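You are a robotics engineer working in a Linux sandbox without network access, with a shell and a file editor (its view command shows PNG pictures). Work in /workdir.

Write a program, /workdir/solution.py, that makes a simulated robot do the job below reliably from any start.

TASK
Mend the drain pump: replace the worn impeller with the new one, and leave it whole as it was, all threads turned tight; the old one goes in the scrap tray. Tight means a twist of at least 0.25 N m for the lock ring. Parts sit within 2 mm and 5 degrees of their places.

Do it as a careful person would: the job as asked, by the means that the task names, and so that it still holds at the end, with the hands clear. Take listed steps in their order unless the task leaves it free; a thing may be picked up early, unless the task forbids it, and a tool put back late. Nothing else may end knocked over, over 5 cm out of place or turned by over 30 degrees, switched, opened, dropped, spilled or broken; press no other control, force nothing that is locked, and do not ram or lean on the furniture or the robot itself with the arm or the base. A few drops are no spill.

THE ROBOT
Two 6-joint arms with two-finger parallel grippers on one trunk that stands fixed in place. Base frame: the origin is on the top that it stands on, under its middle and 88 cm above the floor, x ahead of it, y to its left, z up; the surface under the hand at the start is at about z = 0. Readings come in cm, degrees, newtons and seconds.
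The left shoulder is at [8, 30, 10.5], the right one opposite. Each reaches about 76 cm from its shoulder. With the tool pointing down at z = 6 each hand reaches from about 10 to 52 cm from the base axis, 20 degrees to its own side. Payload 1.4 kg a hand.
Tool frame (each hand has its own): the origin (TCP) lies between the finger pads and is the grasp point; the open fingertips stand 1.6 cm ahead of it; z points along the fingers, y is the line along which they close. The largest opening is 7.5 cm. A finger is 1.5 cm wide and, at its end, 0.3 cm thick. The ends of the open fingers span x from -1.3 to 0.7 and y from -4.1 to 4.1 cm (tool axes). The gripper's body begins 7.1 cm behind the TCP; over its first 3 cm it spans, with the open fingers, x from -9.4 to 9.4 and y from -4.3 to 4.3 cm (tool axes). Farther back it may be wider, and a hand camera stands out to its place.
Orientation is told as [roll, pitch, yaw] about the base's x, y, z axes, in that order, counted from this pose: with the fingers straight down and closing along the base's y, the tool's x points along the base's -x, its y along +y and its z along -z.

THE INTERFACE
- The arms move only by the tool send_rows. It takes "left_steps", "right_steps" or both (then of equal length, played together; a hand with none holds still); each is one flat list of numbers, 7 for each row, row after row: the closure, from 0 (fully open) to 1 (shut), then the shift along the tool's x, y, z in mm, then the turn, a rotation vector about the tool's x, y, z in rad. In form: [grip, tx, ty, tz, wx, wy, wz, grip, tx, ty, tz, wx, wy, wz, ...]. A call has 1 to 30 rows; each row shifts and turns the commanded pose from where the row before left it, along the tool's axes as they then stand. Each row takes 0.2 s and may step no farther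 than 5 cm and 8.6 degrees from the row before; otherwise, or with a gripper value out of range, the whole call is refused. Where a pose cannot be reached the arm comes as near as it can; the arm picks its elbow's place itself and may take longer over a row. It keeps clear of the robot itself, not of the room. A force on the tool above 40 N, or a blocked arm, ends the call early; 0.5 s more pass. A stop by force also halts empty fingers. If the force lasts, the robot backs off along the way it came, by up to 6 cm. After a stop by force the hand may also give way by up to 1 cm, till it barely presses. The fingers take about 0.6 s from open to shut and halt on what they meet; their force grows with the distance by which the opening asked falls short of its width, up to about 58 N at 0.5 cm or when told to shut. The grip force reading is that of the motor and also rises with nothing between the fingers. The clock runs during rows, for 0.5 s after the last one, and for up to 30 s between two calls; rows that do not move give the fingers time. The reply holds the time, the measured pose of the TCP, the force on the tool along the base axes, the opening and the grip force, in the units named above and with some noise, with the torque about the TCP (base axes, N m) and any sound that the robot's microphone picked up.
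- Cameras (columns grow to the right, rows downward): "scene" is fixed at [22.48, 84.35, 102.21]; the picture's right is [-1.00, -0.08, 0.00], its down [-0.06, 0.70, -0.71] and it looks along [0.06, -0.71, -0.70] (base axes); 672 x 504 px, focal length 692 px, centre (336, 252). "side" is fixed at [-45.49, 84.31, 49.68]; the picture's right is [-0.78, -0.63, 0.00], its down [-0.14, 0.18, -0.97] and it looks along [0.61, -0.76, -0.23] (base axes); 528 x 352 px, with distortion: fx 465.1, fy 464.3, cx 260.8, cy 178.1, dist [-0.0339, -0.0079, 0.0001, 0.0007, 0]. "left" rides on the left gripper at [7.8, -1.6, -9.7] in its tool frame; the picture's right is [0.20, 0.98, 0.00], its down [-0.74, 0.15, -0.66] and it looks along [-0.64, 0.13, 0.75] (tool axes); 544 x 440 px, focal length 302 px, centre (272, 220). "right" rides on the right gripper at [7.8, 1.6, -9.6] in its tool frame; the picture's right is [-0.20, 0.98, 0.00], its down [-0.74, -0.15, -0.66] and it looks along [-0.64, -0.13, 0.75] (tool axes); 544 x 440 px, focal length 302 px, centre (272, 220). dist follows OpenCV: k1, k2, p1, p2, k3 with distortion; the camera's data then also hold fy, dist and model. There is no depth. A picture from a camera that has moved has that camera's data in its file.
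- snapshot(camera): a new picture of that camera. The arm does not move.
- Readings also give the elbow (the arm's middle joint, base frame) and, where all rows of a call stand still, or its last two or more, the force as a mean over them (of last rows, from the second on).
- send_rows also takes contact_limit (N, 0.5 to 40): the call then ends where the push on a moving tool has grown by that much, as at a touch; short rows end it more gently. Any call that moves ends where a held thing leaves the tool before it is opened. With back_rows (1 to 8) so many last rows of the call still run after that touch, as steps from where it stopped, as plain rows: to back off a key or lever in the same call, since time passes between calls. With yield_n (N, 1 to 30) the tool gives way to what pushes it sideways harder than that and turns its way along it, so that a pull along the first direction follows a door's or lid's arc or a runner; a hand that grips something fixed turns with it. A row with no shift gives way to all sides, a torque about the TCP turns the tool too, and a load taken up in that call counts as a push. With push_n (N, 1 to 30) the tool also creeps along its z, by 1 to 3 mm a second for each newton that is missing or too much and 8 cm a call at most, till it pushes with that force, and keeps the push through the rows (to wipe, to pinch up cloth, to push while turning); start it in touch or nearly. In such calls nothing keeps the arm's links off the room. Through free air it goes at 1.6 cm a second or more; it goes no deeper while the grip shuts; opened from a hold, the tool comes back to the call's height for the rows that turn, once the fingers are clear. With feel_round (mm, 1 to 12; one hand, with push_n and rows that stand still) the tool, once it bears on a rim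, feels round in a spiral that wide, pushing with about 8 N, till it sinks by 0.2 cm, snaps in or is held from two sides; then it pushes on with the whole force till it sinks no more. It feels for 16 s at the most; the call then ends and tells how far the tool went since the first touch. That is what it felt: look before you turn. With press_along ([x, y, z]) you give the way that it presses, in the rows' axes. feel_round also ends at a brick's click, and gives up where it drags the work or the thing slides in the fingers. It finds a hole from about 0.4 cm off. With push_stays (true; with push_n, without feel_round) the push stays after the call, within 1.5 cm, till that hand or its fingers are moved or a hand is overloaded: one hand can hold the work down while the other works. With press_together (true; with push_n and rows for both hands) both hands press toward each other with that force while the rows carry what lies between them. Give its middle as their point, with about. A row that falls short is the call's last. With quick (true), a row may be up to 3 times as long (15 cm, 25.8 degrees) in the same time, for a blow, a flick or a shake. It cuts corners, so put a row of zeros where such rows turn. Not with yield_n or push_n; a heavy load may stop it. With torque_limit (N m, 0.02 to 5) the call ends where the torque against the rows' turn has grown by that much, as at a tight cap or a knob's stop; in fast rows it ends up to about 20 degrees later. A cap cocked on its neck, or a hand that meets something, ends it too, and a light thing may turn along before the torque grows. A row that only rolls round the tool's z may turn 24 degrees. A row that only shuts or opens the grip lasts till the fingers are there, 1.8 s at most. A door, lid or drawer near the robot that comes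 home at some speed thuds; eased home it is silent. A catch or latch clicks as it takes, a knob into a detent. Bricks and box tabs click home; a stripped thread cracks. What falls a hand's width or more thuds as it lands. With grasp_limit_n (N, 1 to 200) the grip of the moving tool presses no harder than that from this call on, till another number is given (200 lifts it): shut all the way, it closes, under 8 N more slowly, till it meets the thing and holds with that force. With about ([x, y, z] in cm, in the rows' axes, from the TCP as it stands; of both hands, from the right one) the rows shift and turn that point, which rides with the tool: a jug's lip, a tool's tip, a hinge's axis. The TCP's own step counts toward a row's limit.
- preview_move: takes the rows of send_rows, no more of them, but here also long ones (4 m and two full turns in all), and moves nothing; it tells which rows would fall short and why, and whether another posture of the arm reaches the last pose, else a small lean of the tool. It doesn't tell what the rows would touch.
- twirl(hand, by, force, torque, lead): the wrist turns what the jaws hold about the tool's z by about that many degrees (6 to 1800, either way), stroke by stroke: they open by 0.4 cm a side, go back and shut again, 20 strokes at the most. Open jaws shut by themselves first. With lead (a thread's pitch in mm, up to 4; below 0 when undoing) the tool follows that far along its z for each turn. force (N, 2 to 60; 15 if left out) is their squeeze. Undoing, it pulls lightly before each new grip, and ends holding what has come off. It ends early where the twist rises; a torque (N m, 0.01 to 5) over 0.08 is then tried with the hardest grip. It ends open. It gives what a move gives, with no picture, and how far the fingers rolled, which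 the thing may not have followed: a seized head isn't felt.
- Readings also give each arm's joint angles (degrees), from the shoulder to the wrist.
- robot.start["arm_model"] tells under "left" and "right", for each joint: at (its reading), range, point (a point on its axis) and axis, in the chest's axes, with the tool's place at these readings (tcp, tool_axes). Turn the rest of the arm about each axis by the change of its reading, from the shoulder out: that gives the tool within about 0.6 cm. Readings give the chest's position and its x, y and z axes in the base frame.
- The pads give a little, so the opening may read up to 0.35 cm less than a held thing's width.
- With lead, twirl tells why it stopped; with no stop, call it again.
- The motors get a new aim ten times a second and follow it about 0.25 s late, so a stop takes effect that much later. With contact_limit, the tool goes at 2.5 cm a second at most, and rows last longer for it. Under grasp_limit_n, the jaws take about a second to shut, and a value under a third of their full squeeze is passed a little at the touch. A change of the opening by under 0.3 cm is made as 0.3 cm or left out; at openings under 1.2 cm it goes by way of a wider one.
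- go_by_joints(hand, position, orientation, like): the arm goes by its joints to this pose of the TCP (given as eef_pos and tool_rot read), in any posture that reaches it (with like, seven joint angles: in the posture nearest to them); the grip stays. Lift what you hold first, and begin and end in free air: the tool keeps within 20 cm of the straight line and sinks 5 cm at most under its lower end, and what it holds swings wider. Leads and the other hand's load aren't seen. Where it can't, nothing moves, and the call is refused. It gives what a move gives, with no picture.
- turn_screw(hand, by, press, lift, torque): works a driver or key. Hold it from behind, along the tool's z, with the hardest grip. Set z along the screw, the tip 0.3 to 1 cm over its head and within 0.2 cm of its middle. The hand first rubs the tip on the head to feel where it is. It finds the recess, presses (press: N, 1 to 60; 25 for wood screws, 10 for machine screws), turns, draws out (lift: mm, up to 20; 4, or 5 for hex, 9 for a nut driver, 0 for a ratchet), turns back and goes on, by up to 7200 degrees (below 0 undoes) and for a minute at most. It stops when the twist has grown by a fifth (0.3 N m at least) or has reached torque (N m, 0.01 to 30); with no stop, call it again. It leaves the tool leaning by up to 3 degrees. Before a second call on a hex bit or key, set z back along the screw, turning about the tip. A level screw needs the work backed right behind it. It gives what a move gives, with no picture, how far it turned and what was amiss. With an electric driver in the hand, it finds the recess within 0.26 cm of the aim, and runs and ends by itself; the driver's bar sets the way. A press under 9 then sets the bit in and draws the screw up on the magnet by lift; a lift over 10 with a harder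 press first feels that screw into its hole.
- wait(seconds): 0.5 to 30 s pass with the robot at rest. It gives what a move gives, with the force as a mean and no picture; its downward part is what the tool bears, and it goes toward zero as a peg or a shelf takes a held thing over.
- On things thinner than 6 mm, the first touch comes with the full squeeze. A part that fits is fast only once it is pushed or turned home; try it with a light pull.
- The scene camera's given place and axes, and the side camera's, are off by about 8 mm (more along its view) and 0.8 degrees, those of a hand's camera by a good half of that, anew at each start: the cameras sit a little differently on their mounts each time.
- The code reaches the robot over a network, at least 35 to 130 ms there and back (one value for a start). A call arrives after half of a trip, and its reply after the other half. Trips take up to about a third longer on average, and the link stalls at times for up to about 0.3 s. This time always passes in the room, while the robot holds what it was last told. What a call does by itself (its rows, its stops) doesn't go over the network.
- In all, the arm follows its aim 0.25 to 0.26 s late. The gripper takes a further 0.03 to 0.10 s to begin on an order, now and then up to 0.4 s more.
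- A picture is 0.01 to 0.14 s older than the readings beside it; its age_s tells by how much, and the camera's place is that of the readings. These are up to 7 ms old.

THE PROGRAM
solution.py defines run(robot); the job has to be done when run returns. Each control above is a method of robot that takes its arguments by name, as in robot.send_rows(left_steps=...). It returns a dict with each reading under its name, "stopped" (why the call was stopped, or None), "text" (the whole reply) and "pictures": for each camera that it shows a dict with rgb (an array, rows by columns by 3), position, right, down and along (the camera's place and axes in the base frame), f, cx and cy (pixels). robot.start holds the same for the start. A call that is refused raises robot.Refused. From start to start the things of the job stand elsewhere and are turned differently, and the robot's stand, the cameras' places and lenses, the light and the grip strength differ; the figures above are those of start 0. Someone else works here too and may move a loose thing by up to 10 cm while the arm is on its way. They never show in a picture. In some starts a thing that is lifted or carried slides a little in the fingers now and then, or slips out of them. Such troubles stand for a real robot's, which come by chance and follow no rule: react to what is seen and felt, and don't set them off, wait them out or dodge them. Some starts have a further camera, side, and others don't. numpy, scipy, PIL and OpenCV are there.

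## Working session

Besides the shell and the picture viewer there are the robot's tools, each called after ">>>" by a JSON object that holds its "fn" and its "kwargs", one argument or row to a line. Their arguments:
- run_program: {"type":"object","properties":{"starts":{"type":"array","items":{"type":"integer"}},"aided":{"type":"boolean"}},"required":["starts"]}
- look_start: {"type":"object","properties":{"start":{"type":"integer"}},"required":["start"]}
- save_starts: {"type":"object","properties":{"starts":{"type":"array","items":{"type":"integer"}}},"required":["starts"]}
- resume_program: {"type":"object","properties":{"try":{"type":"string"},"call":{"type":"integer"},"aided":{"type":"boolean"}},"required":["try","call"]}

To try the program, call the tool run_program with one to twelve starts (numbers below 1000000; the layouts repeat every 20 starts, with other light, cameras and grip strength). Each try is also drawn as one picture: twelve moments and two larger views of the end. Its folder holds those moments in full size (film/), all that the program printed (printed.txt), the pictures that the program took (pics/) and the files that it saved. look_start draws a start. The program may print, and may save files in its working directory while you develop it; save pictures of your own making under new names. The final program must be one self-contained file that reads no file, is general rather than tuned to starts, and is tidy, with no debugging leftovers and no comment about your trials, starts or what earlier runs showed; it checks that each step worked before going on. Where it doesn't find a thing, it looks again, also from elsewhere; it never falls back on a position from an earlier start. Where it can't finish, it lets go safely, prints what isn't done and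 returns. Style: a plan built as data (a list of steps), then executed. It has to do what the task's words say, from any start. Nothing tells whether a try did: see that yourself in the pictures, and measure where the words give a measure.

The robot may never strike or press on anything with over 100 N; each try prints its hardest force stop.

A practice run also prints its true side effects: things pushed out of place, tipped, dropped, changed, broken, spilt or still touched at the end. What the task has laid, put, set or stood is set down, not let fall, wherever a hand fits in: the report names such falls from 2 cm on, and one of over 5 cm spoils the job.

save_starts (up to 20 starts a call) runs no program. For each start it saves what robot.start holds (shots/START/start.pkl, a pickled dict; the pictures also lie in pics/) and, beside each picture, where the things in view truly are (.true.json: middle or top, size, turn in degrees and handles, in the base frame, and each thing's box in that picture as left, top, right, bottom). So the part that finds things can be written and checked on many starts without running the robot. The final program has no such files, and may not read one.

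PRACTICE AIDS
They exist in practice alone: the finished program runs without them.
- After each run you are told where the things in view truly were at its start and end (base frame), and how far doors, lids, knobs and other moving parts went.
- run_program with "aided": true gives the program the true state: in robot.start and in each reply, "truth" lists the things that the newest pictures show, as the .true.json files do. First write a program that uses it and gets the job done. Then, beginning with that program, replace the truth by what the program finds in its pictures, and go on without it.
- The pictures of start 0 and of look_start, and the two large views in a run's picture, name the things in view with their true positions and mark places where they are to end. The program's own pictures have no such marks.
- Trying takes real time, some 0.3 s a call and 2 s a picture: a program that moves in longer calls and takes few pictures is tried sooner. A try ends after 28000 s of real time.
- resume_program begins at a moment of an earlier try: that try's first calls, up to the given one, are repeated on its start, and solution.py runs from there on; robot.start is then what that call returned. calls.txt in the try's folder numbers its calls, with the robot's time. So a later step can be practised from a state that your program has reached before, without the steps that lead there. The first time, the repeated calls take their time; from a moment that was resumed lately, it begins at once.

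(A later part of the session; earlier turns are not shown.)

```bash
cd /workdir; cat > summ.py <<'E'
import json,pickle
for s in range(20):
    d=pickle.load(open(f'shots/{s}/start.pkl','rb'))
    t=json.load(open(f'shots/{s}/pics/000_scene.true.json'))['things']
    print('==',s,'L',d['left_eef_pos'],d['left_tool_rot'],'R',d['right_eef_pos'],d['right_tool_rot'],'chest',d['chest position'],list(d['pictures']), 'scene',d['pictures']['scene']['position'],d['pictures']['scene']['f'],d['pictures']['scene']['rgb'].shape, d['pictures']['left']['f'],d['pictures']['left']['rgb'].shape)
    for x in t:
        if 'size' in x: print('   ',x['name'],x.get('centre',x.get('top')),x['size'],x['yaw'],x.get('foot_top_z'), 'box' in x)
E
python3 summ.py
```

```text
== 0 L [39.78, 29.38, 10.37] [-0.8, 0.4, 0.5] R [39.85, -29.3, 12.58] [0.9, 0.2, -0.4] chest [0.0, -0.0, 10.48] ['scene', 'right', 'left', 'side'] scene [ 22.48  84.35 102.21] 692.4 (504, 672, 3) 302.1 (440, 544, 3)
    inlet cover [32.0, -10.0, 13.0] [4.7, 4.7, 3.6] -90.0 [11.2, 14.8] True
    new impeller [31.5, 12.6, 2.7] [3.4, 3.4, 3.5] -76.0 [0.9, 4.4] True
    lock ring [32.0, -10.0, 11.0] [5.9, 5.9, 2.0] -90.0 [10.0, 12.0] True
    scrap [39.0, -30.0, 1.3] [10.4, 7.9] -90.0 None False
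    scrap tray [39.0, -30.0, 2.0] [11.0, 8.5, 2.2] -90.0 [0.9, 3.1] True
    scrubbing brush [55.0, -40.0, 2.0] [14.0, 5.0, 4.0] -165.0 [0.0, 4.0] True
    drain pump [32.0, -10.0, 5.9] [14.0, 11.0, 10.0] -90.0 [0.9, 10.9] True
    pump board [33.0, -10.0, 1.0] [60.0, 27.0, 1.9] -90.0 [0.0, 1.9] True
    pump leaflet [60.0, -10.9, 14.3] [42.0, 14.5, 28.7] -91.0 [0.0, 28.7] True
    soap bar [58.0, -54.0, 1.7] [10.0, 6.0, 3.4] -110.0 [0.0, 3.4] True
    crank washer [25.0, -67.2, 12.0] [35.5, 34.0, 24.1] 90.0 [0.0, 24.1] True
== 1 L [39.84, 29.32, 11.06] [-0.8, 0.3, 0.4] R [39.91, -29.35, 12.09] [0.9, 1.0, -0.6] chest [0.0, -0.0, 10.53] ['scene', 'right', 'left', 'side'] scene [  2.09   5.45 101.61] 692.4 (504, 672, 3) 302.1 (440, 544, 3)
    coin trap [32.0, -10.0, 11.6] [4.7, 4.7, 2.7] -90.0 [10.3, 12.9] True
    inlet cover [32.0, -10.0, 13.0] [4.7, 4.7, 3.6] -90.0 [11.2, 14.8] True
    new impeller [34.3, 9.6, 2.7] [3.4, 3.4, 3.5] -76.0 [0.9, 4.4] True
    lock ring [32.0, -10.0, 11.0] [5.9, 5.9, 2.0] -90.0 [10.0, 12.0] True
    scrap [39.0, -30.0, 1.3] [10.4, 7.9] -90.0 None False
    scrap tray [39.0, -30.0, 2.0] [11.0, 8.5, 2.2] -90.0 [0.9, 3.1] True
    scrubbing brush [55.0, -40.0, 2.0] [14.0, 5.0, 4.0] -165.0 [0.0, 4.0] False
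    drain pump [32.0, -10.0, 5.9] [14.0, 11.0, 10.0] -90.0 [0.9, 10.9] True
    pump board [33.0, -10.0, 1.0] [60.0, 27.0, 1.9] -90.0 [0.0, 1.9] True
    pump leaflet [57.0, -10.0, 14.3] [42.0, 14.5, 28.7] -90.0 [0.0, 28.7] True
    soap bar [58.0, -54.0, 1.7] [10.0, 6.0, 3.4] -110.0 [0.0, 3.4] True
    crank washer [25.0, -67.2, 12.0] [35.5, 34.0, 24.1] 90.0 [0.0, 24.1] True
== 2 L [39.73, 29.31, 11.29] [-0.8, 0.6, 0.1] R [39.92, -29.41, 12.1] [0.7, 0.9, -0.4] chest [-0.01, -0.01, 10.5] ['scene', 'right', 'left', 'side'] scene [-6.4  42.36 82.77] 692.4 (504, 672, 3) 302.1 (440, 544, 3)
    coin trap [32.0, -5.0, 11.6] [4.7, 4.7, 2.7] -90.0 [10.3, 12.9] True
    inlet cover [32.0, -5.0, 13.0] [4.7, 4.7, 3.6] -90.0 [11.2, 14.8] True
    new impeller [33.3, 7.9, 2.7] [3.4, 3.4, 3.5] -94.0 [0.9, 4.4] True
    lock ring [32.0, -5.0, 11.0] [5.9, 5.9, 2.0] -90.0 [10.0, 12.0] True
    scrap [39.0, -25.0, 1.3] [10.4, 7.9] -90.0 None False
    scrap tray [39.0, -25.0, 2.0] [11.0, 8.5, 2.2] -90.0 [0.9, 3.1] True
    scrubbing brush [55.0, -35.0, 2.0] [14.0, 5.0, 4.0] -165.0 [0.0, 4.0] True
    drain pump [32.0, -5.0, 5.9] [14.0, 11.0, 10.0] -90.0 [0.9, 10.9] True
    pump board [33.0, -5.0, 1.0] [60.0, 27.0, 1.9] -90.0 [0.0, 1.9] True
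    soap bar [58.0, -49.0, 1.7] [10.0, 6.0, 3.4] -110.0 [0.0, 3.4] True
    pump leaflet [57.0, -5.0, 14.3] [42.0, 14.5, 28.7] -90.0 [0.0, 28.7] True
    crank washer [25.0, -62.2, 12.0] [35.5, 34.0, 24.1] 90.0 [0.0, 24.1] True
== 3 L [39.77, 29.28, 11.29] [-1.0, 0.5, 0.5] R [39.87, -29.36, 12.08] [0.7, 0.9, -0.5] chest [-0.01, 0.03, 10.49] ['scene', 'right', 'left', 'side'] scene [ -4.12 -36.93  88.62] 692.4 (504, 672, 3) 302.1 (440, 544, 3)
    coin trap [32.0, -5.0, 11.6] [4.7, 4.7, 2.7] -90.0 [10.3, 12.9] True
    inlet cover [32.0, -5.0, 13.0] [4.7, 4.7, 3.6] -90.0 [11.2, 14.8] True
    new impeller [30.3, 11.4, 2.7] [3.4, 3.4, 3.5] -39.0 [0.9, 4.4] True
    lock ring [32.0, -5.0, 11.0] [5.9, 5.9, 2.0] -90.0 [10.0, 12.0] True
    scrap [39.0, -25.0, 1.3] [10.4, 7.9] -90.0 None False
    scrap tray [39.0, -25.0, 2.0] [11.0, 8.5, 2.2] -90.0 [0.9, 3.1] True
    scrubbing brush [55.0, -35.0, 2.0] [14.0, 5.0, 4.0] -165.0 [0.0, 4.0] True
    drain pump [32.0, -5.0, 5.9] [14.0, 11.0, 10.0] -90.0 [0.9, 10.9] True
    pump board [33.0, -5.0, 1.0] [60.0, 27.0, 1.9] -90.0 [0.0, 1.9] True
    soap bar [58.0, -49.0, 1.7] [10.0, 6.0, 3.4] -110.0 [0.0, 3.4] False
    pump leaflet [57.0, -5.0, 14.3] [42.0, 14.5, 28.7] -90.0 [0.0, 28.7] True
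    crank washer [25.0, -62.2, 12.0] [35.5, 34.0, 24.1] 90.0 [0.0, 24.1] False
== 4 L [39.68, 29.28, 11.26] [-0.9, 0.7, 0.4] R [39.84, -29.29, 12.14] [0.9, 1.0, -0.2] chest [0.0, 0.0, 10.51] ['scene', 'right', 'left', 'side'] scene [-2.92 -5.84 97.82] 692.4 (504, 672, 3) 302.1 (440, 544, 3)
    coin trap [32.0, -5.0, 11.6] [4.7, 4.7, 2.7] -90.0 [10.3, 12.9] True
    inlet cover [32.0, -5.0, 13.0] [4.7, 4.7, 3.6] -90.0 [11.2, 14.8] True
    new impeller [28.7, 8.4, 2.7] [3.4, 3.4, 3.5] -109.0 [0.9, 4.4] True
    lock ring [32.0, -5.0, 11.0] [5.9, 5.9, 2.0] -90.0 [10.0, 12.0] True
    scrap [39.0, -25.0, 1.3] [10.4, 7.9] -90.0 None False
    scrap tray [39.0, -25.0, 2.0] [11.0, 8.5, 2.2] -90.0 [0.9, 3.1] True
    scrubbing brush [55.0, -35.0, 2.0] [14.0, 5.0, 4.0] -165.0 [0.0, 4.0] True
    drain pump [32.0, -5.0, 5.9] [14.0, 11.0, 10.0] -90.0 [0.9, 10.9] True
    pump board [33.0, -5.0, 1.0] [60.0, 27.0, 1.9] -90.0 [0.0, 1.9] True
    soap bar [58.0, -49.0, 1.7] [10.0, 6.0, 3.4] -110.0 [0.0, 3.4] True
    pump leaflet [60.2, -6.9, 14.3] [42.0, 14.5, 28.7] -90.0 [0.0, 28.7] True
    crank washer [25.0, -62.2, 12.0] [35.5, 34.0, 24.1] 90.0 [0.0, 24.1] True
== 5 L [39.79, 29.31, 11.31] [-1.0, 0.6, 0.3] R [39.92, -29.43, 12.16] [0.6, 0.9, -0.3] chest [-0.01, -0.0, 10.51] ['scene', 'right', 'left', 'side'] scene [-17.44   5.35 129.57] 692.4 (504, 672, 3) 302.1 (440, 544, 3)
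    coin trap [32.0, -5.0, 11.6] [4.7, 4.7, 2.7] -90.0 [10.3, 12.9] True
    inlet cover [32.0, -5.0, 13.0] [4.7, 4.7, 3.6] -90.0 [11.2, 14.8] True
    new impeller [30.3, 15.9, 2.7] [3.4, 3.4, 3.5] -171.0 [0.9, 4.4] True
    lock ring [32.0, -5.0, 11.0] [5.9, 5.9, 2.0] -90.0 [10.0, 12.0] True
    scrap [39.0, -25.0, 1.3] [10.4, 7.9] -90.0 None False
    scrap tray [39.0, -25.0, 2.0] [11.0, 8.5, 2.2] -90.0 [0.9, 3.1] True
    scrubbing brush [55.0, -35.0, 2.0] [14.0, 5.0, 4.0] -165.0 [0.0, 4.0] True
    drain pump [32.0, -5.0, 5.9] [14.0, 11.0, 10.0] -90.0 [0.9, 10.9] True
    pump board [33.0, -5.0, 1.0] [60.0, 27.0, 1.9] -90.0 [0.0, 1.9] True
    pump leaflet [58.5, -7.4, 14.3] [42.0, 14.5, 28.7] -88.0 [0.0, 28.7] True
    soap bar [58.0, -49.0, 1.7] [10.0, 6.0, 3.4] -110.0 [0.0, 3.4] True
    crank washer [25.0, -62.2, 12.0] [35.5, 34.0, 24.1] 90.0 [0.0, 24.1] True
== 6 L [39.81, 29.22, 11.35] [-1.0, 0.4, 0.3] R [39.8, -29.25, 12.1] [0.9, 1.2, -0.2] chest [-0.01, 0.01, 10.5] ['scene', 'right', 'left', 'side'] scene [-30.17  69.58  96.2 ] 692.4 (504, 672, 3) 302.1 (440, 544, 3)
    inlet cover [32.0, -10.0, 13.0] [4.7, 4.7, 3.6] -90.0 [11.2, 14.8] True
    new impeller [30.4, 4.6, 2.7] [3.4, 3.4, 3.5] 30.0 [0.9, 4.4] True
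    lock ring [32.0, -10.0, 11.0] [5.9, 5.9, 2.0] -90.0 [10.0, 12.0] True
    scrap [39.0, -30.0, 1.3] [10.4, 7.9] -90.0 None False
    scrap tray [39.0, -30.0, 2.0] [11.0, 8.5, 2.2] -90.0 [0.9, 3.1] True
    scrubbing brush [55.0, -40.0, 2.0] [14.0, 5.0, 4.0] -165.0 [0.0, 4.0] True
    drain pump [32.0, -10.0, 5.9] [14.0, 11.0, 10.0] -90.0 [0.9, 10.9] True
    pump leaflet [57.7, -13.0, 14.3] [42.0, 14.5, 28.7] -90.0 [0.0, 28.7] True
    pump board [33.0, -10.0, 1.0] [60.0, 27.0, 1.9] -90.0 [0.0, 1.9] True
    soap bar [58.0, -54.0, 1.7] [10.0, 6.0, 3.4] -110.0 [0.0, 3.4] True
    crank washer [25.0, -67.2, 12.0] [35.5, 34.0, 24.1] 90.0 [0.0, 24.1] True
== 7 L [39.83, 29.37, 11.25] [-0.7, 0.3, 0.3] R [39.89, -29.41, 12.1] [0.7, 0.9, -0.4] chest [-0.02, 0.02, 10.51] ['scene', 'right', 'left', 'side'] scene [ 26.51 -53.74  84.31] 604.4 (504, 672, 3) 302.1 (440, 544, 3)
    coin trap [32.0, -5.0, 11.6] [4.7, 4.7, 2.7] -90.0 [10.3, 12.9] True
    inlet cover [32.0, -5.0, 13.0] [4.7, 4.7, 3.6] -90.0 [11.2, 14.8] True
    new impeller [33.0, 18.1, 2.7] [3.4, 3.4, 3.5] 30.0 [0.9, 4.4] True
    lock ring [32.0, -5.0, 11.0] [5.9, 5.9, 2.0] -90.0 [10.0, 12.0] True
    scrap [39.0, -25.0, 1.3] [10.4, 7.9] -90.0 None False
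    scrap tray [39.0, -25.0, 2.0] [11.0, 8.5, 2.2] -90.0 [0.9, 3.1] True
    scrubbing brush [55.0, -35.0, 2.0] [14.0, 5.0, 4.0] -165.0 [0.0, 4.0] True
    drain pump [32.0, -5.0, 5.9] [14.0, 11.0, 10.0] -90.0 [0.9, 10.9] True
    pump leaflet [56.9, -7.0, 14.3] [42.0, 14.5, 28.7] -90.0 [0.0, 28.7] True
    pump board [33.0, -5.0, 1.0] [60.0, 27.0, 1.9] -90.0 [0.0, 1.9] True
    soap bar [58.0, -49.0, 1.7] [10.0, 6.0, 3.4] -110.0 [0.0, 3.4] False
    crank washer [25.0, -62.2, 12.0] [35.5, 34.0, 24.1] 90.0 [0.0, 24.1] False
== 8 L [39.8, 29.24, 11.34] [-0.8, 0.7, 0.3] R [39.85, -29.35, 12.13] [0.7, 1.0, -0.5] chest [0.0, 0.01, 10.51] ['scene', 'right', 'left', 'side'] scene [-12.38   0.44 133.3 ] 692.4 (504, 672, 3) 302.1 (440, 544, 3)
    coin trap [27.0, -5.0, 11.6] [4.7, 4.7, 2.7] -90.0 [10.3, 12.9] True
    inlet cover [27.0, -5.0, 13.0] [4.7, 4.7, 3.6] -90.0 [11.2, 14.8] True
    new impeller [29.1, 16.5, 2.7] [3.4, 3.4, 3.5] -153.0 [0.9, 4.4] True
    lock ring [27.0, -5.0, 11.0] [5.9, 5.9, 2.0] -90.0 [10.0, 12.0] True
    scrap [34.0, -25.0, 1.3] [10.4, 7.9] -90.0 None False
    scrap tray [34.0, -25.0, 2.0] [11.0, 8.5, 2.2] -90.0 [0.9, 3.1] True
    scrubbing brush [50.0, -35.0, 2.0] [14.0, 5.0, 4.0] -165.0 [0.0, 4.0] False
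    soap bar [53.0, -49.0, 1.7] [10.0, 6.0, 3.4] -110.0 [0.0, 3.4] False
    pump leaflet [52.7, -6.0, 14.3] [42.0, 14.5, 28.7] -89.0 [0.0, 28.7] False
    drain pump [27.0, -5.0, 5.9] [14.0, 11.0, 10.0] -90.0 [0.9, 10.9] True
    pump board [28.0, -5.0, 1.0] [60.0, 27.0, 1.9] -90.0 [0.0, 1.9] True
    crank washer [20.0, -62.2, 12.0] [35.5, 34.0, 24.1] 90.0 [0.0, 24.1] True
== 9 L [39.76, 29.36, 11.4] [-0.7, 0.6, 0.4] R [39.78, -29.42, 12.29] [0.7, 0.9, -0.3] chest [0.02, 0.01, 10.49] ['scene', 'right', 'left', 'side'] scene [-11.15  50.48  75.56] 692.4 (504, 672, 3) 302.1 (440, 544, 3)
    inlet cover [27.0, -5.0, 13.0] [4.7, 4.7, 3.6] -90.0 [11.2, 14.8] True
    new impeller [26.8, 16.1, 2.7] [3.4, 3.4, 3.5] -19.0 [0.9, 4.4] True
    lock ring [27.0, -5.0, 11.0] [5.9, 5.9, 2.0] -90.0 [10.0, 12.0] True
    scrap [34.0, -25.0, 1.3] [10.4, 7.9] -90.0 None False
    scrap tray [34.0, -25.0, 2.0] [11.0, 8.5, 2.2] -90.0 [0.9, 3.1] True
    scrubbing brush [50.0, -35.0, 2.0] [14.0, 5.0, 4.0] -165.0 [0.0, 4.0] True
    pump leaflet [53.6, -8.3, 14.3] [42.0, 14.5, 28.7] -89.0 [0.0, 28.7] True
    soap bar [53.0, -49.0, 1.7] [10.0, 6.0, 3.4] -110.0 [0.0, 3.4] True
    drain pump [27.0, -5.0, 5.9] [14.0, 11.0, 10.0] -90.0 [0.9, 10.9] True
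    pump board [28.0, -5.0, 1.0] [60.0, 27.0, 1.9] -90.0 [0.0, 1.9] True
    crank washer [20.0, -62.2, 12.0] [35.5, 34.0, 24.1] 90.0 [0.0, 24.1] True
== 10 L [39.77, 29.29, 11.26] [-0.8, 0.5, 0.4] R [39.82, -29.39, 12.1] [0.7, 1.1, -0.3] chest [0.02, -0.01, 10.5] ['scene', 'right', 'left', 'side'] scene [ 2.57 44.79 85.62] 692.4 (504, 672, 3) 302.1 (440, 544, 3)
    coin trap [32.0, -5.0, 11.6] [4.7, 4.7, 2.7] -90.0 [10.3, 12.9] True
    inlet cover [32.0, -5.0, 13.0] [4.7, 4.7, 3.6] -90.0 [11.2, 14.8] True
    new impeller [28.5, 7.7, 2.7] [3.4, 3.4, 3.5] 100.0 [0.9, 4.4] True
    lock ring [32.0, -5.0, 11.0] [5.9, 5.9, 2.0] -90.0 [10.0, 12.0] True
    scrap [39.0, -25.0, 1.3] [10.4, 7.9] -90.0 None False
    scrap tray [39.0, -25.0, 2.0] [11.0, 8.5, 2.2] -90.0 [0.9, 3.1] True
    scrubbing brush [55.0, -35.0, 2.0] [14.0, 5.0, 4.0] -165.0 [0.0, 4.0] True
    drain pump [32.0, -5.0, 5.9] [14.0, 11.0, 10.0] -90.0 [0.9, 10.9] True
    pump board [33.0, -5.0, 1.0] [60.0, 27.0, 1.9] -90.0 [0.0, 1.9] True
    soap bar [58.0, -49.0, 1.7] [10.0, 6.0, 3.4] -110.0 [0.0, 3.4] False
    pump leaflet [59.5, -6.1, 14.3] [42.0, 14.5, 28.7] -91.0 [0.0, 28.7] True
    crank washer [25.0, -62.2, 12.0] [35.5, 34.0, 24.1] 90.0 [0.0, 24.1] True
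== 11 L [39.88, 29.37, 11.36] [-0.7, 0.4, 0.4] R [38.86, -21.97, 12.29] [0.6, 0.9, 0.5] chest [0.01, 0.0, 10.5] ['scene', 'right', 'left', 'side'] scene [-11.91  42.98  81.5 ] 692.4 (504, 672, 3) 302.1 (440, 544, 3)
    inlet cover [27.0, -5.0, 13.0] [4.7, 4.7, 3.6] -90.0 [11.2, 14.8] True
    new impeller [27.9, 18.8, 2.7] [3.4, 3.4, 3.5] -156.0 [0.9, 4.4] True
    lock ring [27.0, -5.0, 11.0] [5.9, 5.9, 2.0] -90.0 [10.0, 12.0] True
    scrap [34.0, -25.0, 1.3] [10.4, 7.9] -90.0 None False
    scrap tray [34.0, -25.0, 2.0] [11.0, 8.5, 2.2] -90.0 [0.9, 3.1] True
    pump leaflet [52.9, -7.8, 14.3] [42.0, 14.5, 28.7] -88.0 [0.0, 28.7] True
    scrubbing brush [50.0, -35.0, 2.0] [14.0, 5.0, 4.0] -165.0 [0.0, 4.0] True
    drain pump [27.0, -5.0, 5.9] [14.0, 11.0, 10.0] -90.0 [0.9, 10.9] True
    pump board [28.0, -5.0, 1.0] [60.0, 27.0, 1.9] -90.0 [0.0, 1.9] True
    soap bar [53.0, -49.0, 1.7] [10.0, 6.0, 3.4] -110.0 [0.0, 3.4] True
    crank washer [20.0, -62.2, 12.0] [35.5, 34.0, 24.1] 90.0 [0.0, 24.1] True
== 12 L [39.71, 29.3, 11.26] [-0.8, 0.7, 0.2] R [39.87, -29.34, 12.11] [0.7, 1.0, -0.3] chest [0.01, -0.0, 10.49] ['scene', 'right', 'left', 'side'] scene [-8.26 -0.44 62.54] 308.5 (504, 672, 3) 302.1 (440, 544, 3)
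    inlet cover [32.0, -5.0, 13.0] [4.7, 4.7, 3.6] -90.0 [11.2, 14.8] True
    new impeller [32.2, 9.6, 2.7] [3.4, 3.4, 3.5] -112.0 [0.9, 4.4] True
    lock ring [32.0, -5.0, 11.0] [5.9, 5.9, 2.0] -90.0 [10.0, 12.0] True
    scrap [39.0, -25.0, 1.3] [10.4, 7.9] -90.0 None False
    scrap tray [39.0, -25.0, 2.0] [11.0, 8.5, 2.2] -90.0 [0.9, 3.1] True
    scrubbing brush [55.0, -35.0, 2.0] [14.0, 5.0, 4.0] -165.0 [0.0, 4.0] True
    drain pump [32.0, -5.0, 5.9] [14.0, 11.0, 10.0] -90.0 [0.9, 10.9] True
    pump board [33.0, -5.0, 1.0] [60.0, 27.0, 1.9] -90.0 [0.0, 1.9] True
    soap bar [58.0, -49.0, 1.7] [10.0, 6.0, 3.4] -110.0 [0.0, 3.4] True
    pump leaflet [60.1, -5.9, 14.3] [42.0, 14.5, 28.7] -89.0 [0.0, 28.7] True
    crank washer [25.0, -62.2, 12.0] [35.5, 34.0, 24.1] 90.0 [0.0, 24.1] True
== 13 L [39.86, 29.35, 11.37] [-0.8, 0.3, 0.5] R [39.84, -29.36, 12.17] [0.8, 1.0, -0.6] chest [0.02, 0.01, 10.5] ['scene', 'right', 'left', 'side'] scene [-13.1   43.49  78.02] 692.4 (504, 672, 3) 302.1 (440, 544, 3)
    inlet cover [32.0, -5.0, 13.0] [4.7, 4.7, 3.6] -90.0 [11.2, 14.8] True
    new impeller [28.9, 12.3, 2.7] [3.4, 3.4, 3.5] 143.0 [0.9, 4.4] True
    lock ring [32.0, -5.0, 11.0] [5.9, 5.9, 2.0] -90.0 [10.0, 12.0] True
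    scrap [39.0, -25.0, 1.3] [10.4, 7.9] -90.0 None False
    scrap tray [39.0, -25.0, 2.0] [11.0, 8.5, 2.2] -90.0 [0.9, 3.1] True
    scrubbing brush [55.0, -35.0, 2.0] [14.0, 5.0, 4.0] -165.0 [0.0, 4.0] True
    drain pump [32.0, -5.0, 5.9] [14.0, 11.0, 10.0] -90.0 [0.9, 10.9] True
    pump board [33.0, -5.0, 1.0] [60.0, 27.0, 1.9] -90.0 [0.0, 1.9] True
    soap bar [58.0, -49.0, 1.7] [10.0, 6.0, 3.4] -110.0 [0.0, 3.4] True
    pump leaflet [58.3, -6.3, 14.3] [42.0, 14.5, 28.7] -93.0 [0.0, 28.7] True
    crank washer [25.0, -62.2, 12.0] [35.5, 34.0, 24.1] 90.0 [0.0, 24.1] True
== 14 L [39.84, 29.28, 11.33] [-1.0, 0.6, 0.5] R [39.85, -29.27, 12.17] [0.9, 0.9, -0.5] chest [-0.01, -0.0, 10.49] ['scene', 'right', 'left', 'side'] scene [-1.56 -0.3  98.58] 692.4 (504, 672, 3) 302.1 (440, 544, 3)
    coin trap [32.0, -5.0, 11.6] [4.7, 4.7, 2.7] -90.0 [10.3, 12.9] True
    inlet cover [32.0, -5.0, 13.0] [4.7, 4.7, 3.6] -90.0 [11.2, 14.8] True
    new impeller [33.1, 19.3, 2.7] [3.4, 3.4, 3.5] -179.0 [0.9, 4.4] True
    lock ring [32.0, -5.0, 11.0] [5.9, 5.9, 2.0] -90.0 [10.0, 12.0] True
    scrap [39.0, -25.0, 1.3] [10.4, 7.9] -90.0 None False
    scrap tray [39.0, -25.0, 2.0] [11.0, 8.5, 2.2] -90.0 [0.9, 3.1] True
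    scrubbing brush [55.0, -35.0, 2.0] [14.0, 5.0, 4.0] -165.0 [0.0, 4.0] True
    drain pump [32.0, -5.0, 5.9] [14.0, 11.0, 10.0] -90.0 [0.9, 10.9] True
    pump board [33.0, -5.0, 1.0] [60.0, 27.0, 1.9] -90.0 [0.0, 1.9] True
    soap bar [58.0, -49.0, 1.7] [10.0, 6.0, 3.4] -110.0 [0.0, 3.4] True
    pump leaflet [57.0, -5.0, 14.3] [42.0, 14.5, 28.7] -90.0 [0.0, 28.7] True
    crank washer [25.0, -62.2, 12.0] [35.5, 34.0, 24.1] 90.0 [0.0, 24.1] True
== 15 L [39.76, 29.37, 11.29] [-0.8, 0.6, 0.6] R [39.93, -29.35, 12.11] [0.8, 0.8, -0.3] chest [-0.01, 0.03, 10.5] ['scene', 'right', 'left', 'side'] scene [ 2.    6.94 98.67] 643.9 (504, 672, 3) 302.1 (440, 544, 3)
    coin trap [32.0, -5.0, 11.6] [4.7, 4.7, 2.7] -90.0 [10.3, 12.9] True
    inlet cover [32.0, -5.0, 13.0] [4.7, 4.7, 3.6] -90.0 [11.2, 14.8] True
    new impeller [33.8, 17.7, 2.7] [3.4, 3.4, 3.5] 36.0 [0.9, 4.4] True
    lock ring [32.0, -5.0, 11.0] [5.9, 5.9, 2.0] -90.0 [10.0, 12.0] True
    scrap [39.0, -25.0, 1.3] [10.4, 7.9] -90.0 None False
    scrap tray [39.0, -25.0, 2.0] [11.0, 8.5, 2.2] -90.0 [0.9, 3.1] True
    scrubbing brush [55.0, -35.0, 2.0] [14.0, 5.0, 4.0] -165.0 [0.0, 4.0] True
    drain pump [32.0, -5.0, 5.9] [14.0, 11.0, 10.0] -90.0 [0.9, 10.9] True
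    pump board [33.0, -5.0, 1.0] [60.0, 27.0, 1.9] -90.0 [0.0, 1.9] True
    soap bar [58.0, -49.0, 1.7] [10.0, 6.0, 3.4] -110.0 [0.0, 3.4] False
    pump leaflet [59.7, -7.5, 14.3] [42.0, 14.5, 28.7] -88.0 [0.0, 28.7] True
    crank washer [25.0, -62.2, 12.0] [35.5, 34.0, 24.1] 90.0 [0.0, 24.1] True
== 16 L [39.78, 29.27, 11.27] [-0.7, 0.6, 0.1] R [39.83, -29.28, 12.13] [0.9, 1.1, -0.3] chest [0.01, 0.01, 10.49] ['scene', 'right', 'left', 'side'] scene [69.53 45.54 75.78] 633.1 (504, 672, 3) 302.1 (440, 544, 3)
    inlet cover [32.0, -5.0, 13.0] [4.7, 4.7, 3.6] -90.0 [11.2, 14.8] True
    new impeller [34.6, 13.4, 2.7] [3.4, 3.4, 3.5] 41.0 [0.9, 4.4] True
    lock ring [32.0, -5.0, 11.0] [5.9, 5.9, 2.0] -90.0 [10.0, 12.0] True
    scrap [39.0, -25.0, 1.3] [10.4, 7.9] -90.0 None False
    scrap tray [39.0, -25.0, 2.0] [11.0, 8.5, 2.2] -90.0 [0.9, 3.1] True
    scrubbing brush [55.0, -35.0, 2.0] [14.0, 5.0, 4.0] -165.0 [0.0, 4.0] True
    drain pump [32.0, -5.0, 5.9] [14.0, 11.0, 10.0] -90.0 [0.9, 10.9] True
    pump board [33.0, -5.0, 1.0] [60.0, 27.0, 1.9] -90.0 [0.0, 1.9] True
    soap bar [58.0, -49.0, 1.7] [10.0, 6.0, 3.4] -110.0 [0.0, 3.4] True
    pump leaflet [58.1, -5.5, 14.3] [42.0, 14.5, 28.7] -90.0 [0.0, 28.7] True
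    crank washer [25.0, -62.2, 12.0] [35.5, 34.0, 24.1] 90.0 [0.0, 24.1] True
== 17 L [39.79, 29.24, 11.37] [-0.9, 0.4, 0.3] R [39.84, -29.25, 12.21] [0.8, 0.8, -0.4] chest [0.01, -0.01, 10.51] ['scene', 'right', 'left', 'side'] scene [-10.34   2.4  132.41] 692.4 (504, 672, 3) 302.1 (440, 544, 3)
    coin trap [32.0, -5.0, 11.6] [4.7, 4.7, 2.7] -90.0 [10.3, 12.9] True
    inlet cover [32.0, -5.0, 13.0] [4.7, 4.7, 3.6] -90.0 [11.2, 14.8] True
    new impeller [30.8, 16.3, 2.7] [3.4, 3.4, 3.5] -110.0 [0.9, 4.4] True
    lock ring [32.0, -5.0, 11.0] [5.9, 5.9, 2.0] -90.0 [10.0, 12.0] True
    scrap [39.0, -25.0, 1.3] [10.4, 7.9] -90.0 None False
    scrap tray [39.0, -25.0, 2.0] [11.0, 8.5, 2.2] -90.0 [0.9, 3.1] True
    scrubbing brush [55.0, -35.0, 2.0] [14.0, 5.0, 4.0] -165.0 [0.0, 4.0] False
    drain pump [32.0, -5.0, 5.9] [14.0, 11.0, 10.0] -90.0 [0.9, 10.9] True
    pump board [33.0, -5.0, 1.0] [60.0, 27.0, 1.9] -90.0 [0.0, 1.9] True
    pump leaflet [58.3, -7.8, 14.3] [42.0, 14.5, 28.7] -92.0 [0.0, 28.7] False
    soap bar [58.0, -49.0, 1.7] [10.0, 6.0, 3.4] -110.0 [0.0, 3.4] False
    crank washer [25.0, -62.2, 12.0] [35.5, 34.0, 24.1] 90.0 [0.0, 24.1] True
== 18 L [39.71, 29.27, 11.34] [-0.9, 0.6, 0.2] R [39.83, -29.34, 12.17] [0.7, 1.0, -0.4] chest [-0.0, 0.01, 10.5] ['scene', 'right', 'left', 'side'] scene [-1.9   3.33 98.47] 692.4 (504, 672, 3) 302.1 (440, 544, 3)
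    coin trap [32.0, -5.0, 11.6] [4.7, 4.7, 2.7] -90.0 [10.3, 12.9] True
    inlet cover [32.0, -5.0, 13.0] [4.7, 4.7, 3.6] -90.0 [11.2, 14.8] True
    new impeller [31.4, 12.2, 2.7] [3.4, 3.4, 3.5] 151.0 [0.9, 4.4] True
    lock ring [32.0, -5.0, 11.0] [5.9, 5.9, 2.0] -90.0 [10.0, 12.0] True
    scrap [39.0, -25.0, 1.3] [10.4, 7.9] -90.0 None False
    scrap tray [39.0, -25.0, 2.0] [11.0, 8.5, 2.2] -90.0 [0.9, 3.1] True
    scrubbing brush [55.0, -35.0, 2.0] [14.0, 5.0, 4.0] -165.0 [0.0, 4.0] True
    drain pump [32.0, -5.0, 5.9] [14.0, 11.0, 10.0] -90.0 [0.9, 10.9] True
    pump board [33.0, -5.0, 1.0] [60.0, 27.0, 1.9] -90.0 [0.0, 1.9] True
    soap bar [58.0, -49.0, 1.7] [10.0, 6.0, 3.4] -110.0 [0.0, 3.4] False
    pump leaflet [57.0, -5.0, 14.3] [42.0, 14.5, 28.7] -90.0 [0.0, 28.7] True
    crank washer [25.0, -62.2, 12.0] [35.5, 34.0, 24.1] 90.0 [0.0, 24.1] True
== 19 L [39.85, 29.29, 11.24] [-0.7, 0.5, 0.4] R [39.82, -29.37, 12.11] [0.8, 1.2, -0.4] chest [0.01, 0.02, 10.5] ['scene', 'right', 'left', 'side'] scene [ 2.14  2.47 99.01] 692.4 (504, 672, 3) 302.1 (440, 544, 3)
    coin trap [32.0, -5.0, 11.6] [4.7, 4.7, 2.7] -90.0 [10.3, 12.9] True
    inlet cover [32.0, -5.0, 13.0] [4.7, 4.7, 3.6] -90.0 [11.2, 14.8] True
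    new impeller [33.3, 16.6, 2.7] [3.4, 3.4, 3.5] 36.0 [0.9, 4.4] True
    lock ring [32.0, -5.0, 11.0] [5.9, 5.9, 2.0] -90.0 [10.0, 12.0] True
    scrap [39.0, -25.0, 1.3] [10.4, 7.9] -90.0 None False
    scrap tray [39.0, -25.0, 2.0] [11.0, 8.5, 2.2] -90.0 [0.9, 3.1] True
    scrubbing brush [55.0, -35.0, 2.0] [14.0, 5.0, 4.0] -165.0 [0.0, 4.0] True
    drain pump [32.0, -5.0, 5.9] [14.0, 11.0, 10.0] -90.0 [0.9, 10.9] True
    pump board [33.0, -5.0, 1.0] [60.0, 27.0, 1.9] -90.0 [0.0, 1.9] True
    soap bar [58.0, -49.0, 1.7] [10.0, 6.0, 3.4] -110.0 [0.0, 3.4] True
    pump leaflet [58.8, -5.8, 14.3] [42.0, 14.5, 28.7] -95.0 [0.0, 28.7] True
    crank washer [25.0, -62.2, 12.0] [35.5, 34.0, 24.1] 90.0 [0.0, 24.1] True
```

```bash
cd /workdir; mkdir -p v; python3 -c "
import cv2,numpy as np
for k in range(0,20,4):
    ims=[cv2.resize(cv2.imread(f'shots/{s}/pics/000_scene.png'),(672,504)) for s in range(k,k+4)]
    cv2.imwrite(f'v/sc{k}.png',np.vstack([np.hstack(ims[:2]),np.hstack(ims[2:])]))
"
```

```text
(no output)
```

View /workdir/v/sc0.png

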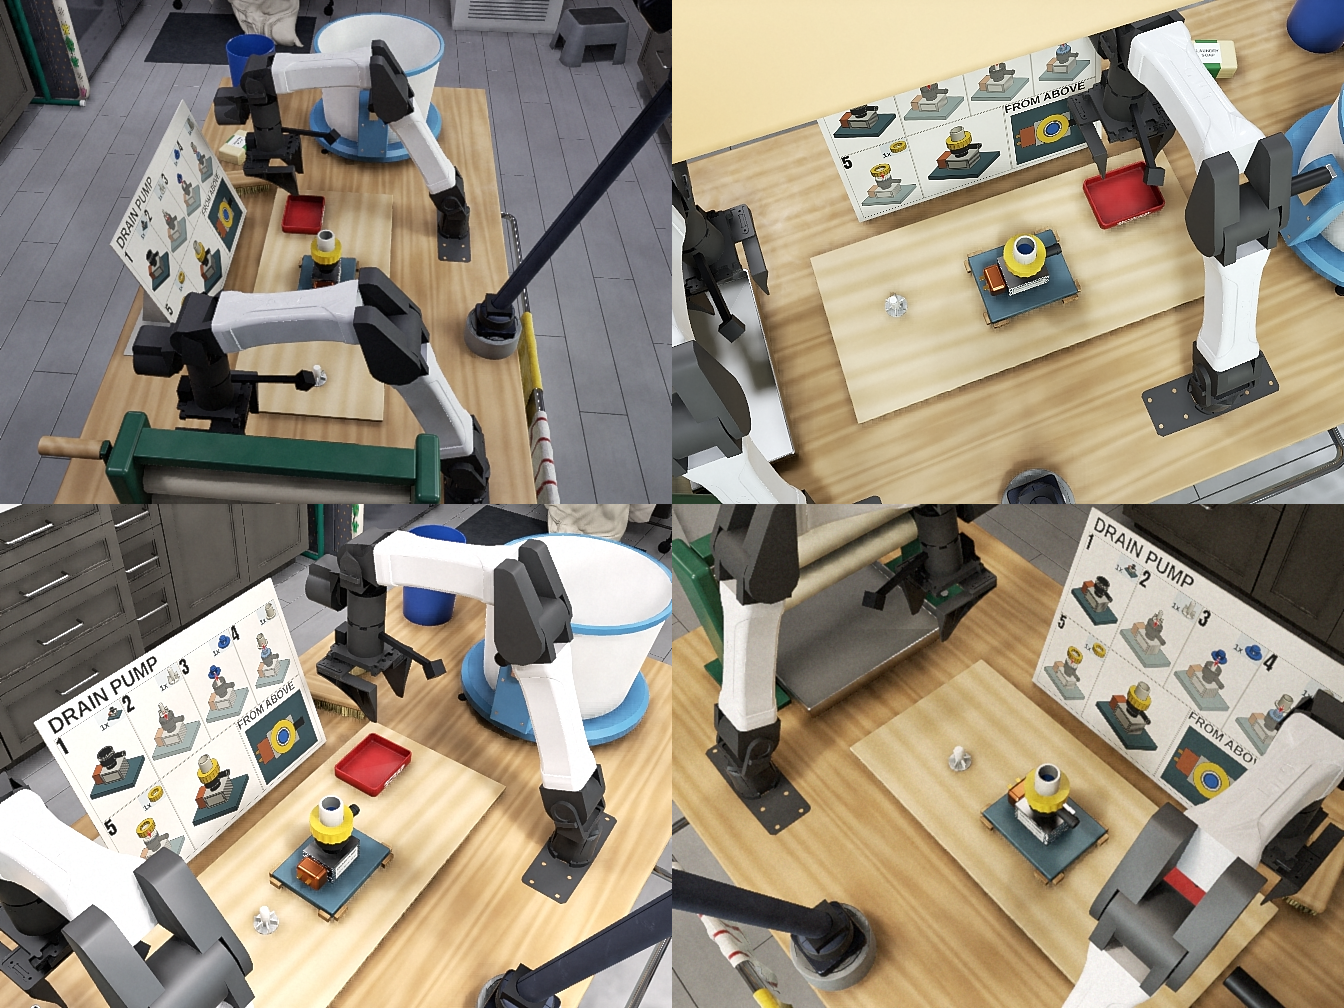

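View /workdir/v/sc4.png

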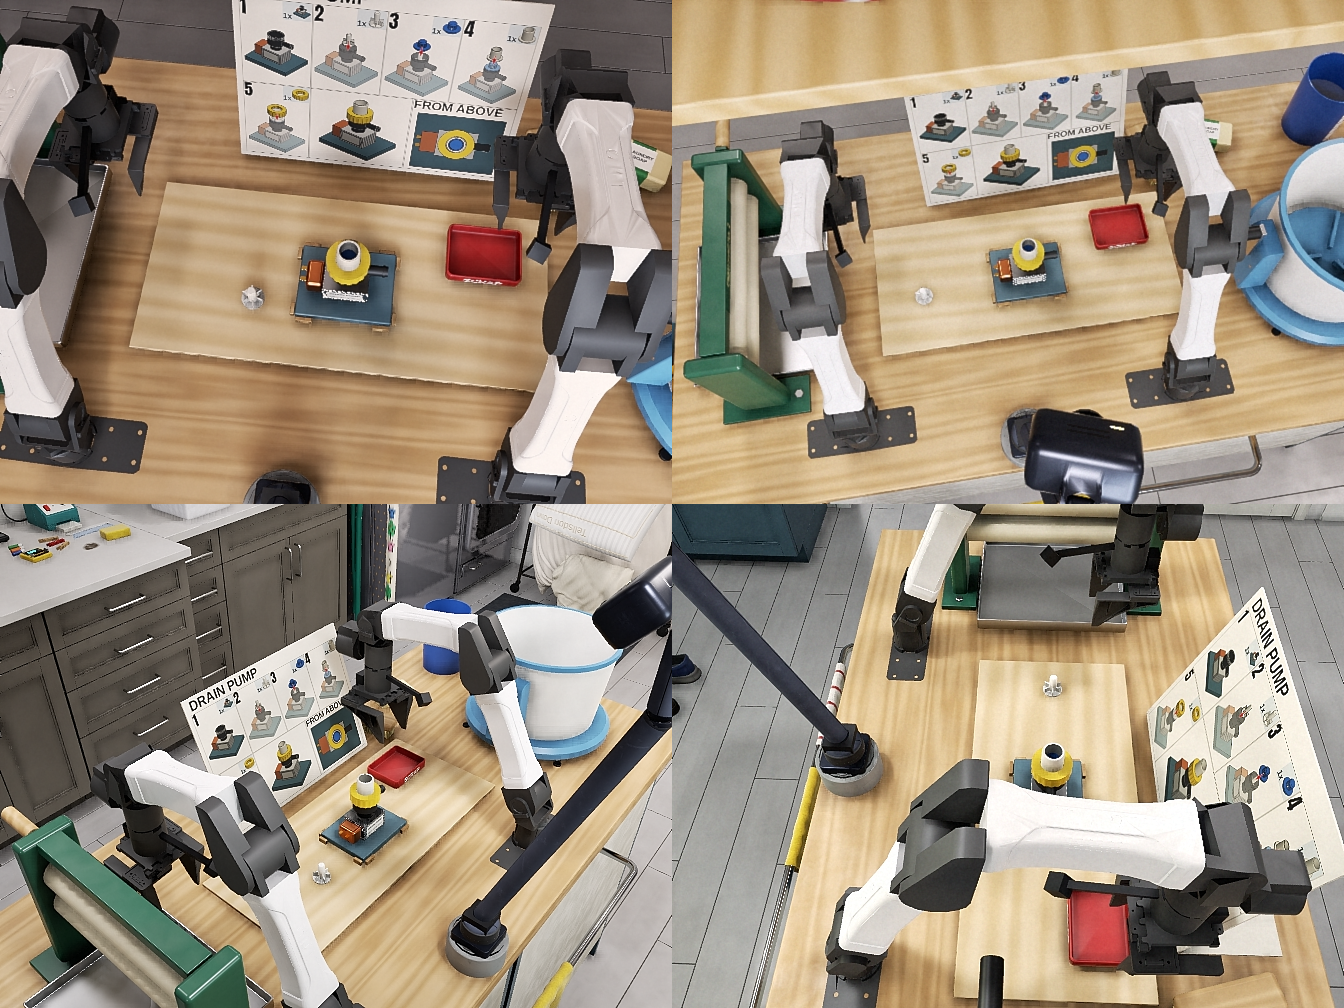

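```bash
cd /workdir; python3 -c "
import cv2,numpy as np
a=cv2.imread('shots/4/pics/000_scene.png')[0:180,230:560]
b=cv2.imread('shots/2/pics/000_scene.png')[70:360,30:330]
a=cv2.resize(a,None,fx=4,fy=4,interpolation=cv2.INTER_CUBIC)
b=cv2.resize(b,None,fx=4,fy=4,interpolation=cv2.INTER_CUBIC)
cv2.imwrite('v/a.png',a);cv2.imwrite('v/b.png',b)
"
```

```text
(no output)
```

View /workdir/v/b.png

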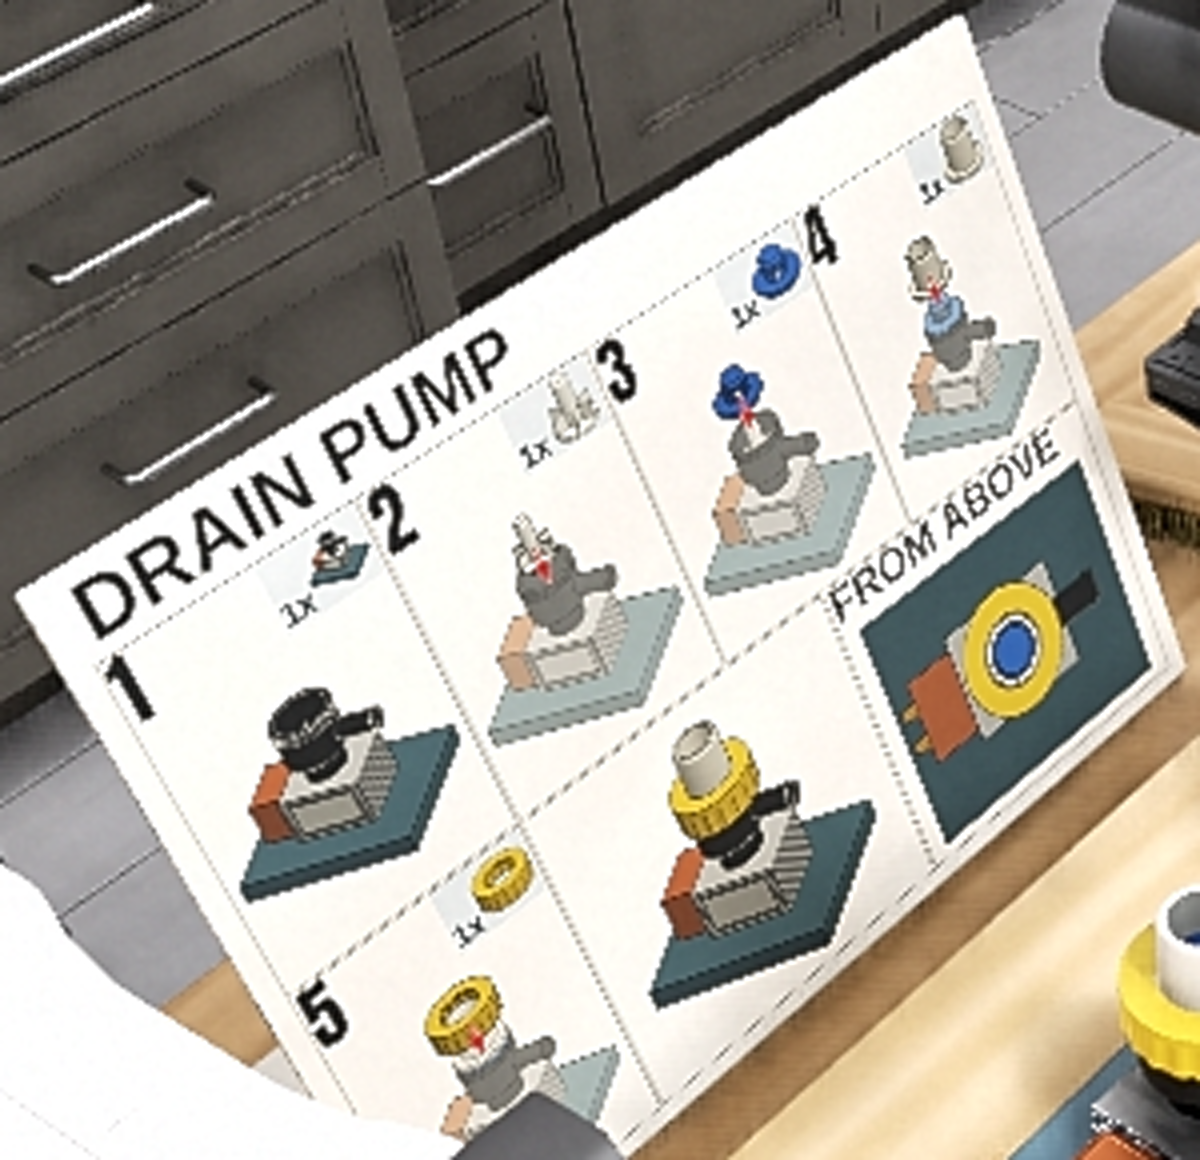

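```bash
cd /workdir; python3 -c "
import cv2,numpy as np
ims=[cv2.resize(cv2.imread(f'shots/{s}/pics/000_scene.png'),(448,336),interpolation=cv2.INTER_AREA) for s in range(8,20)]
cv2.imwrite('v/a.png',np.vstack([np.hstack(ims[i:i+3]) for i in range(0,12,3)]))
"
```

```text
(no output)
```

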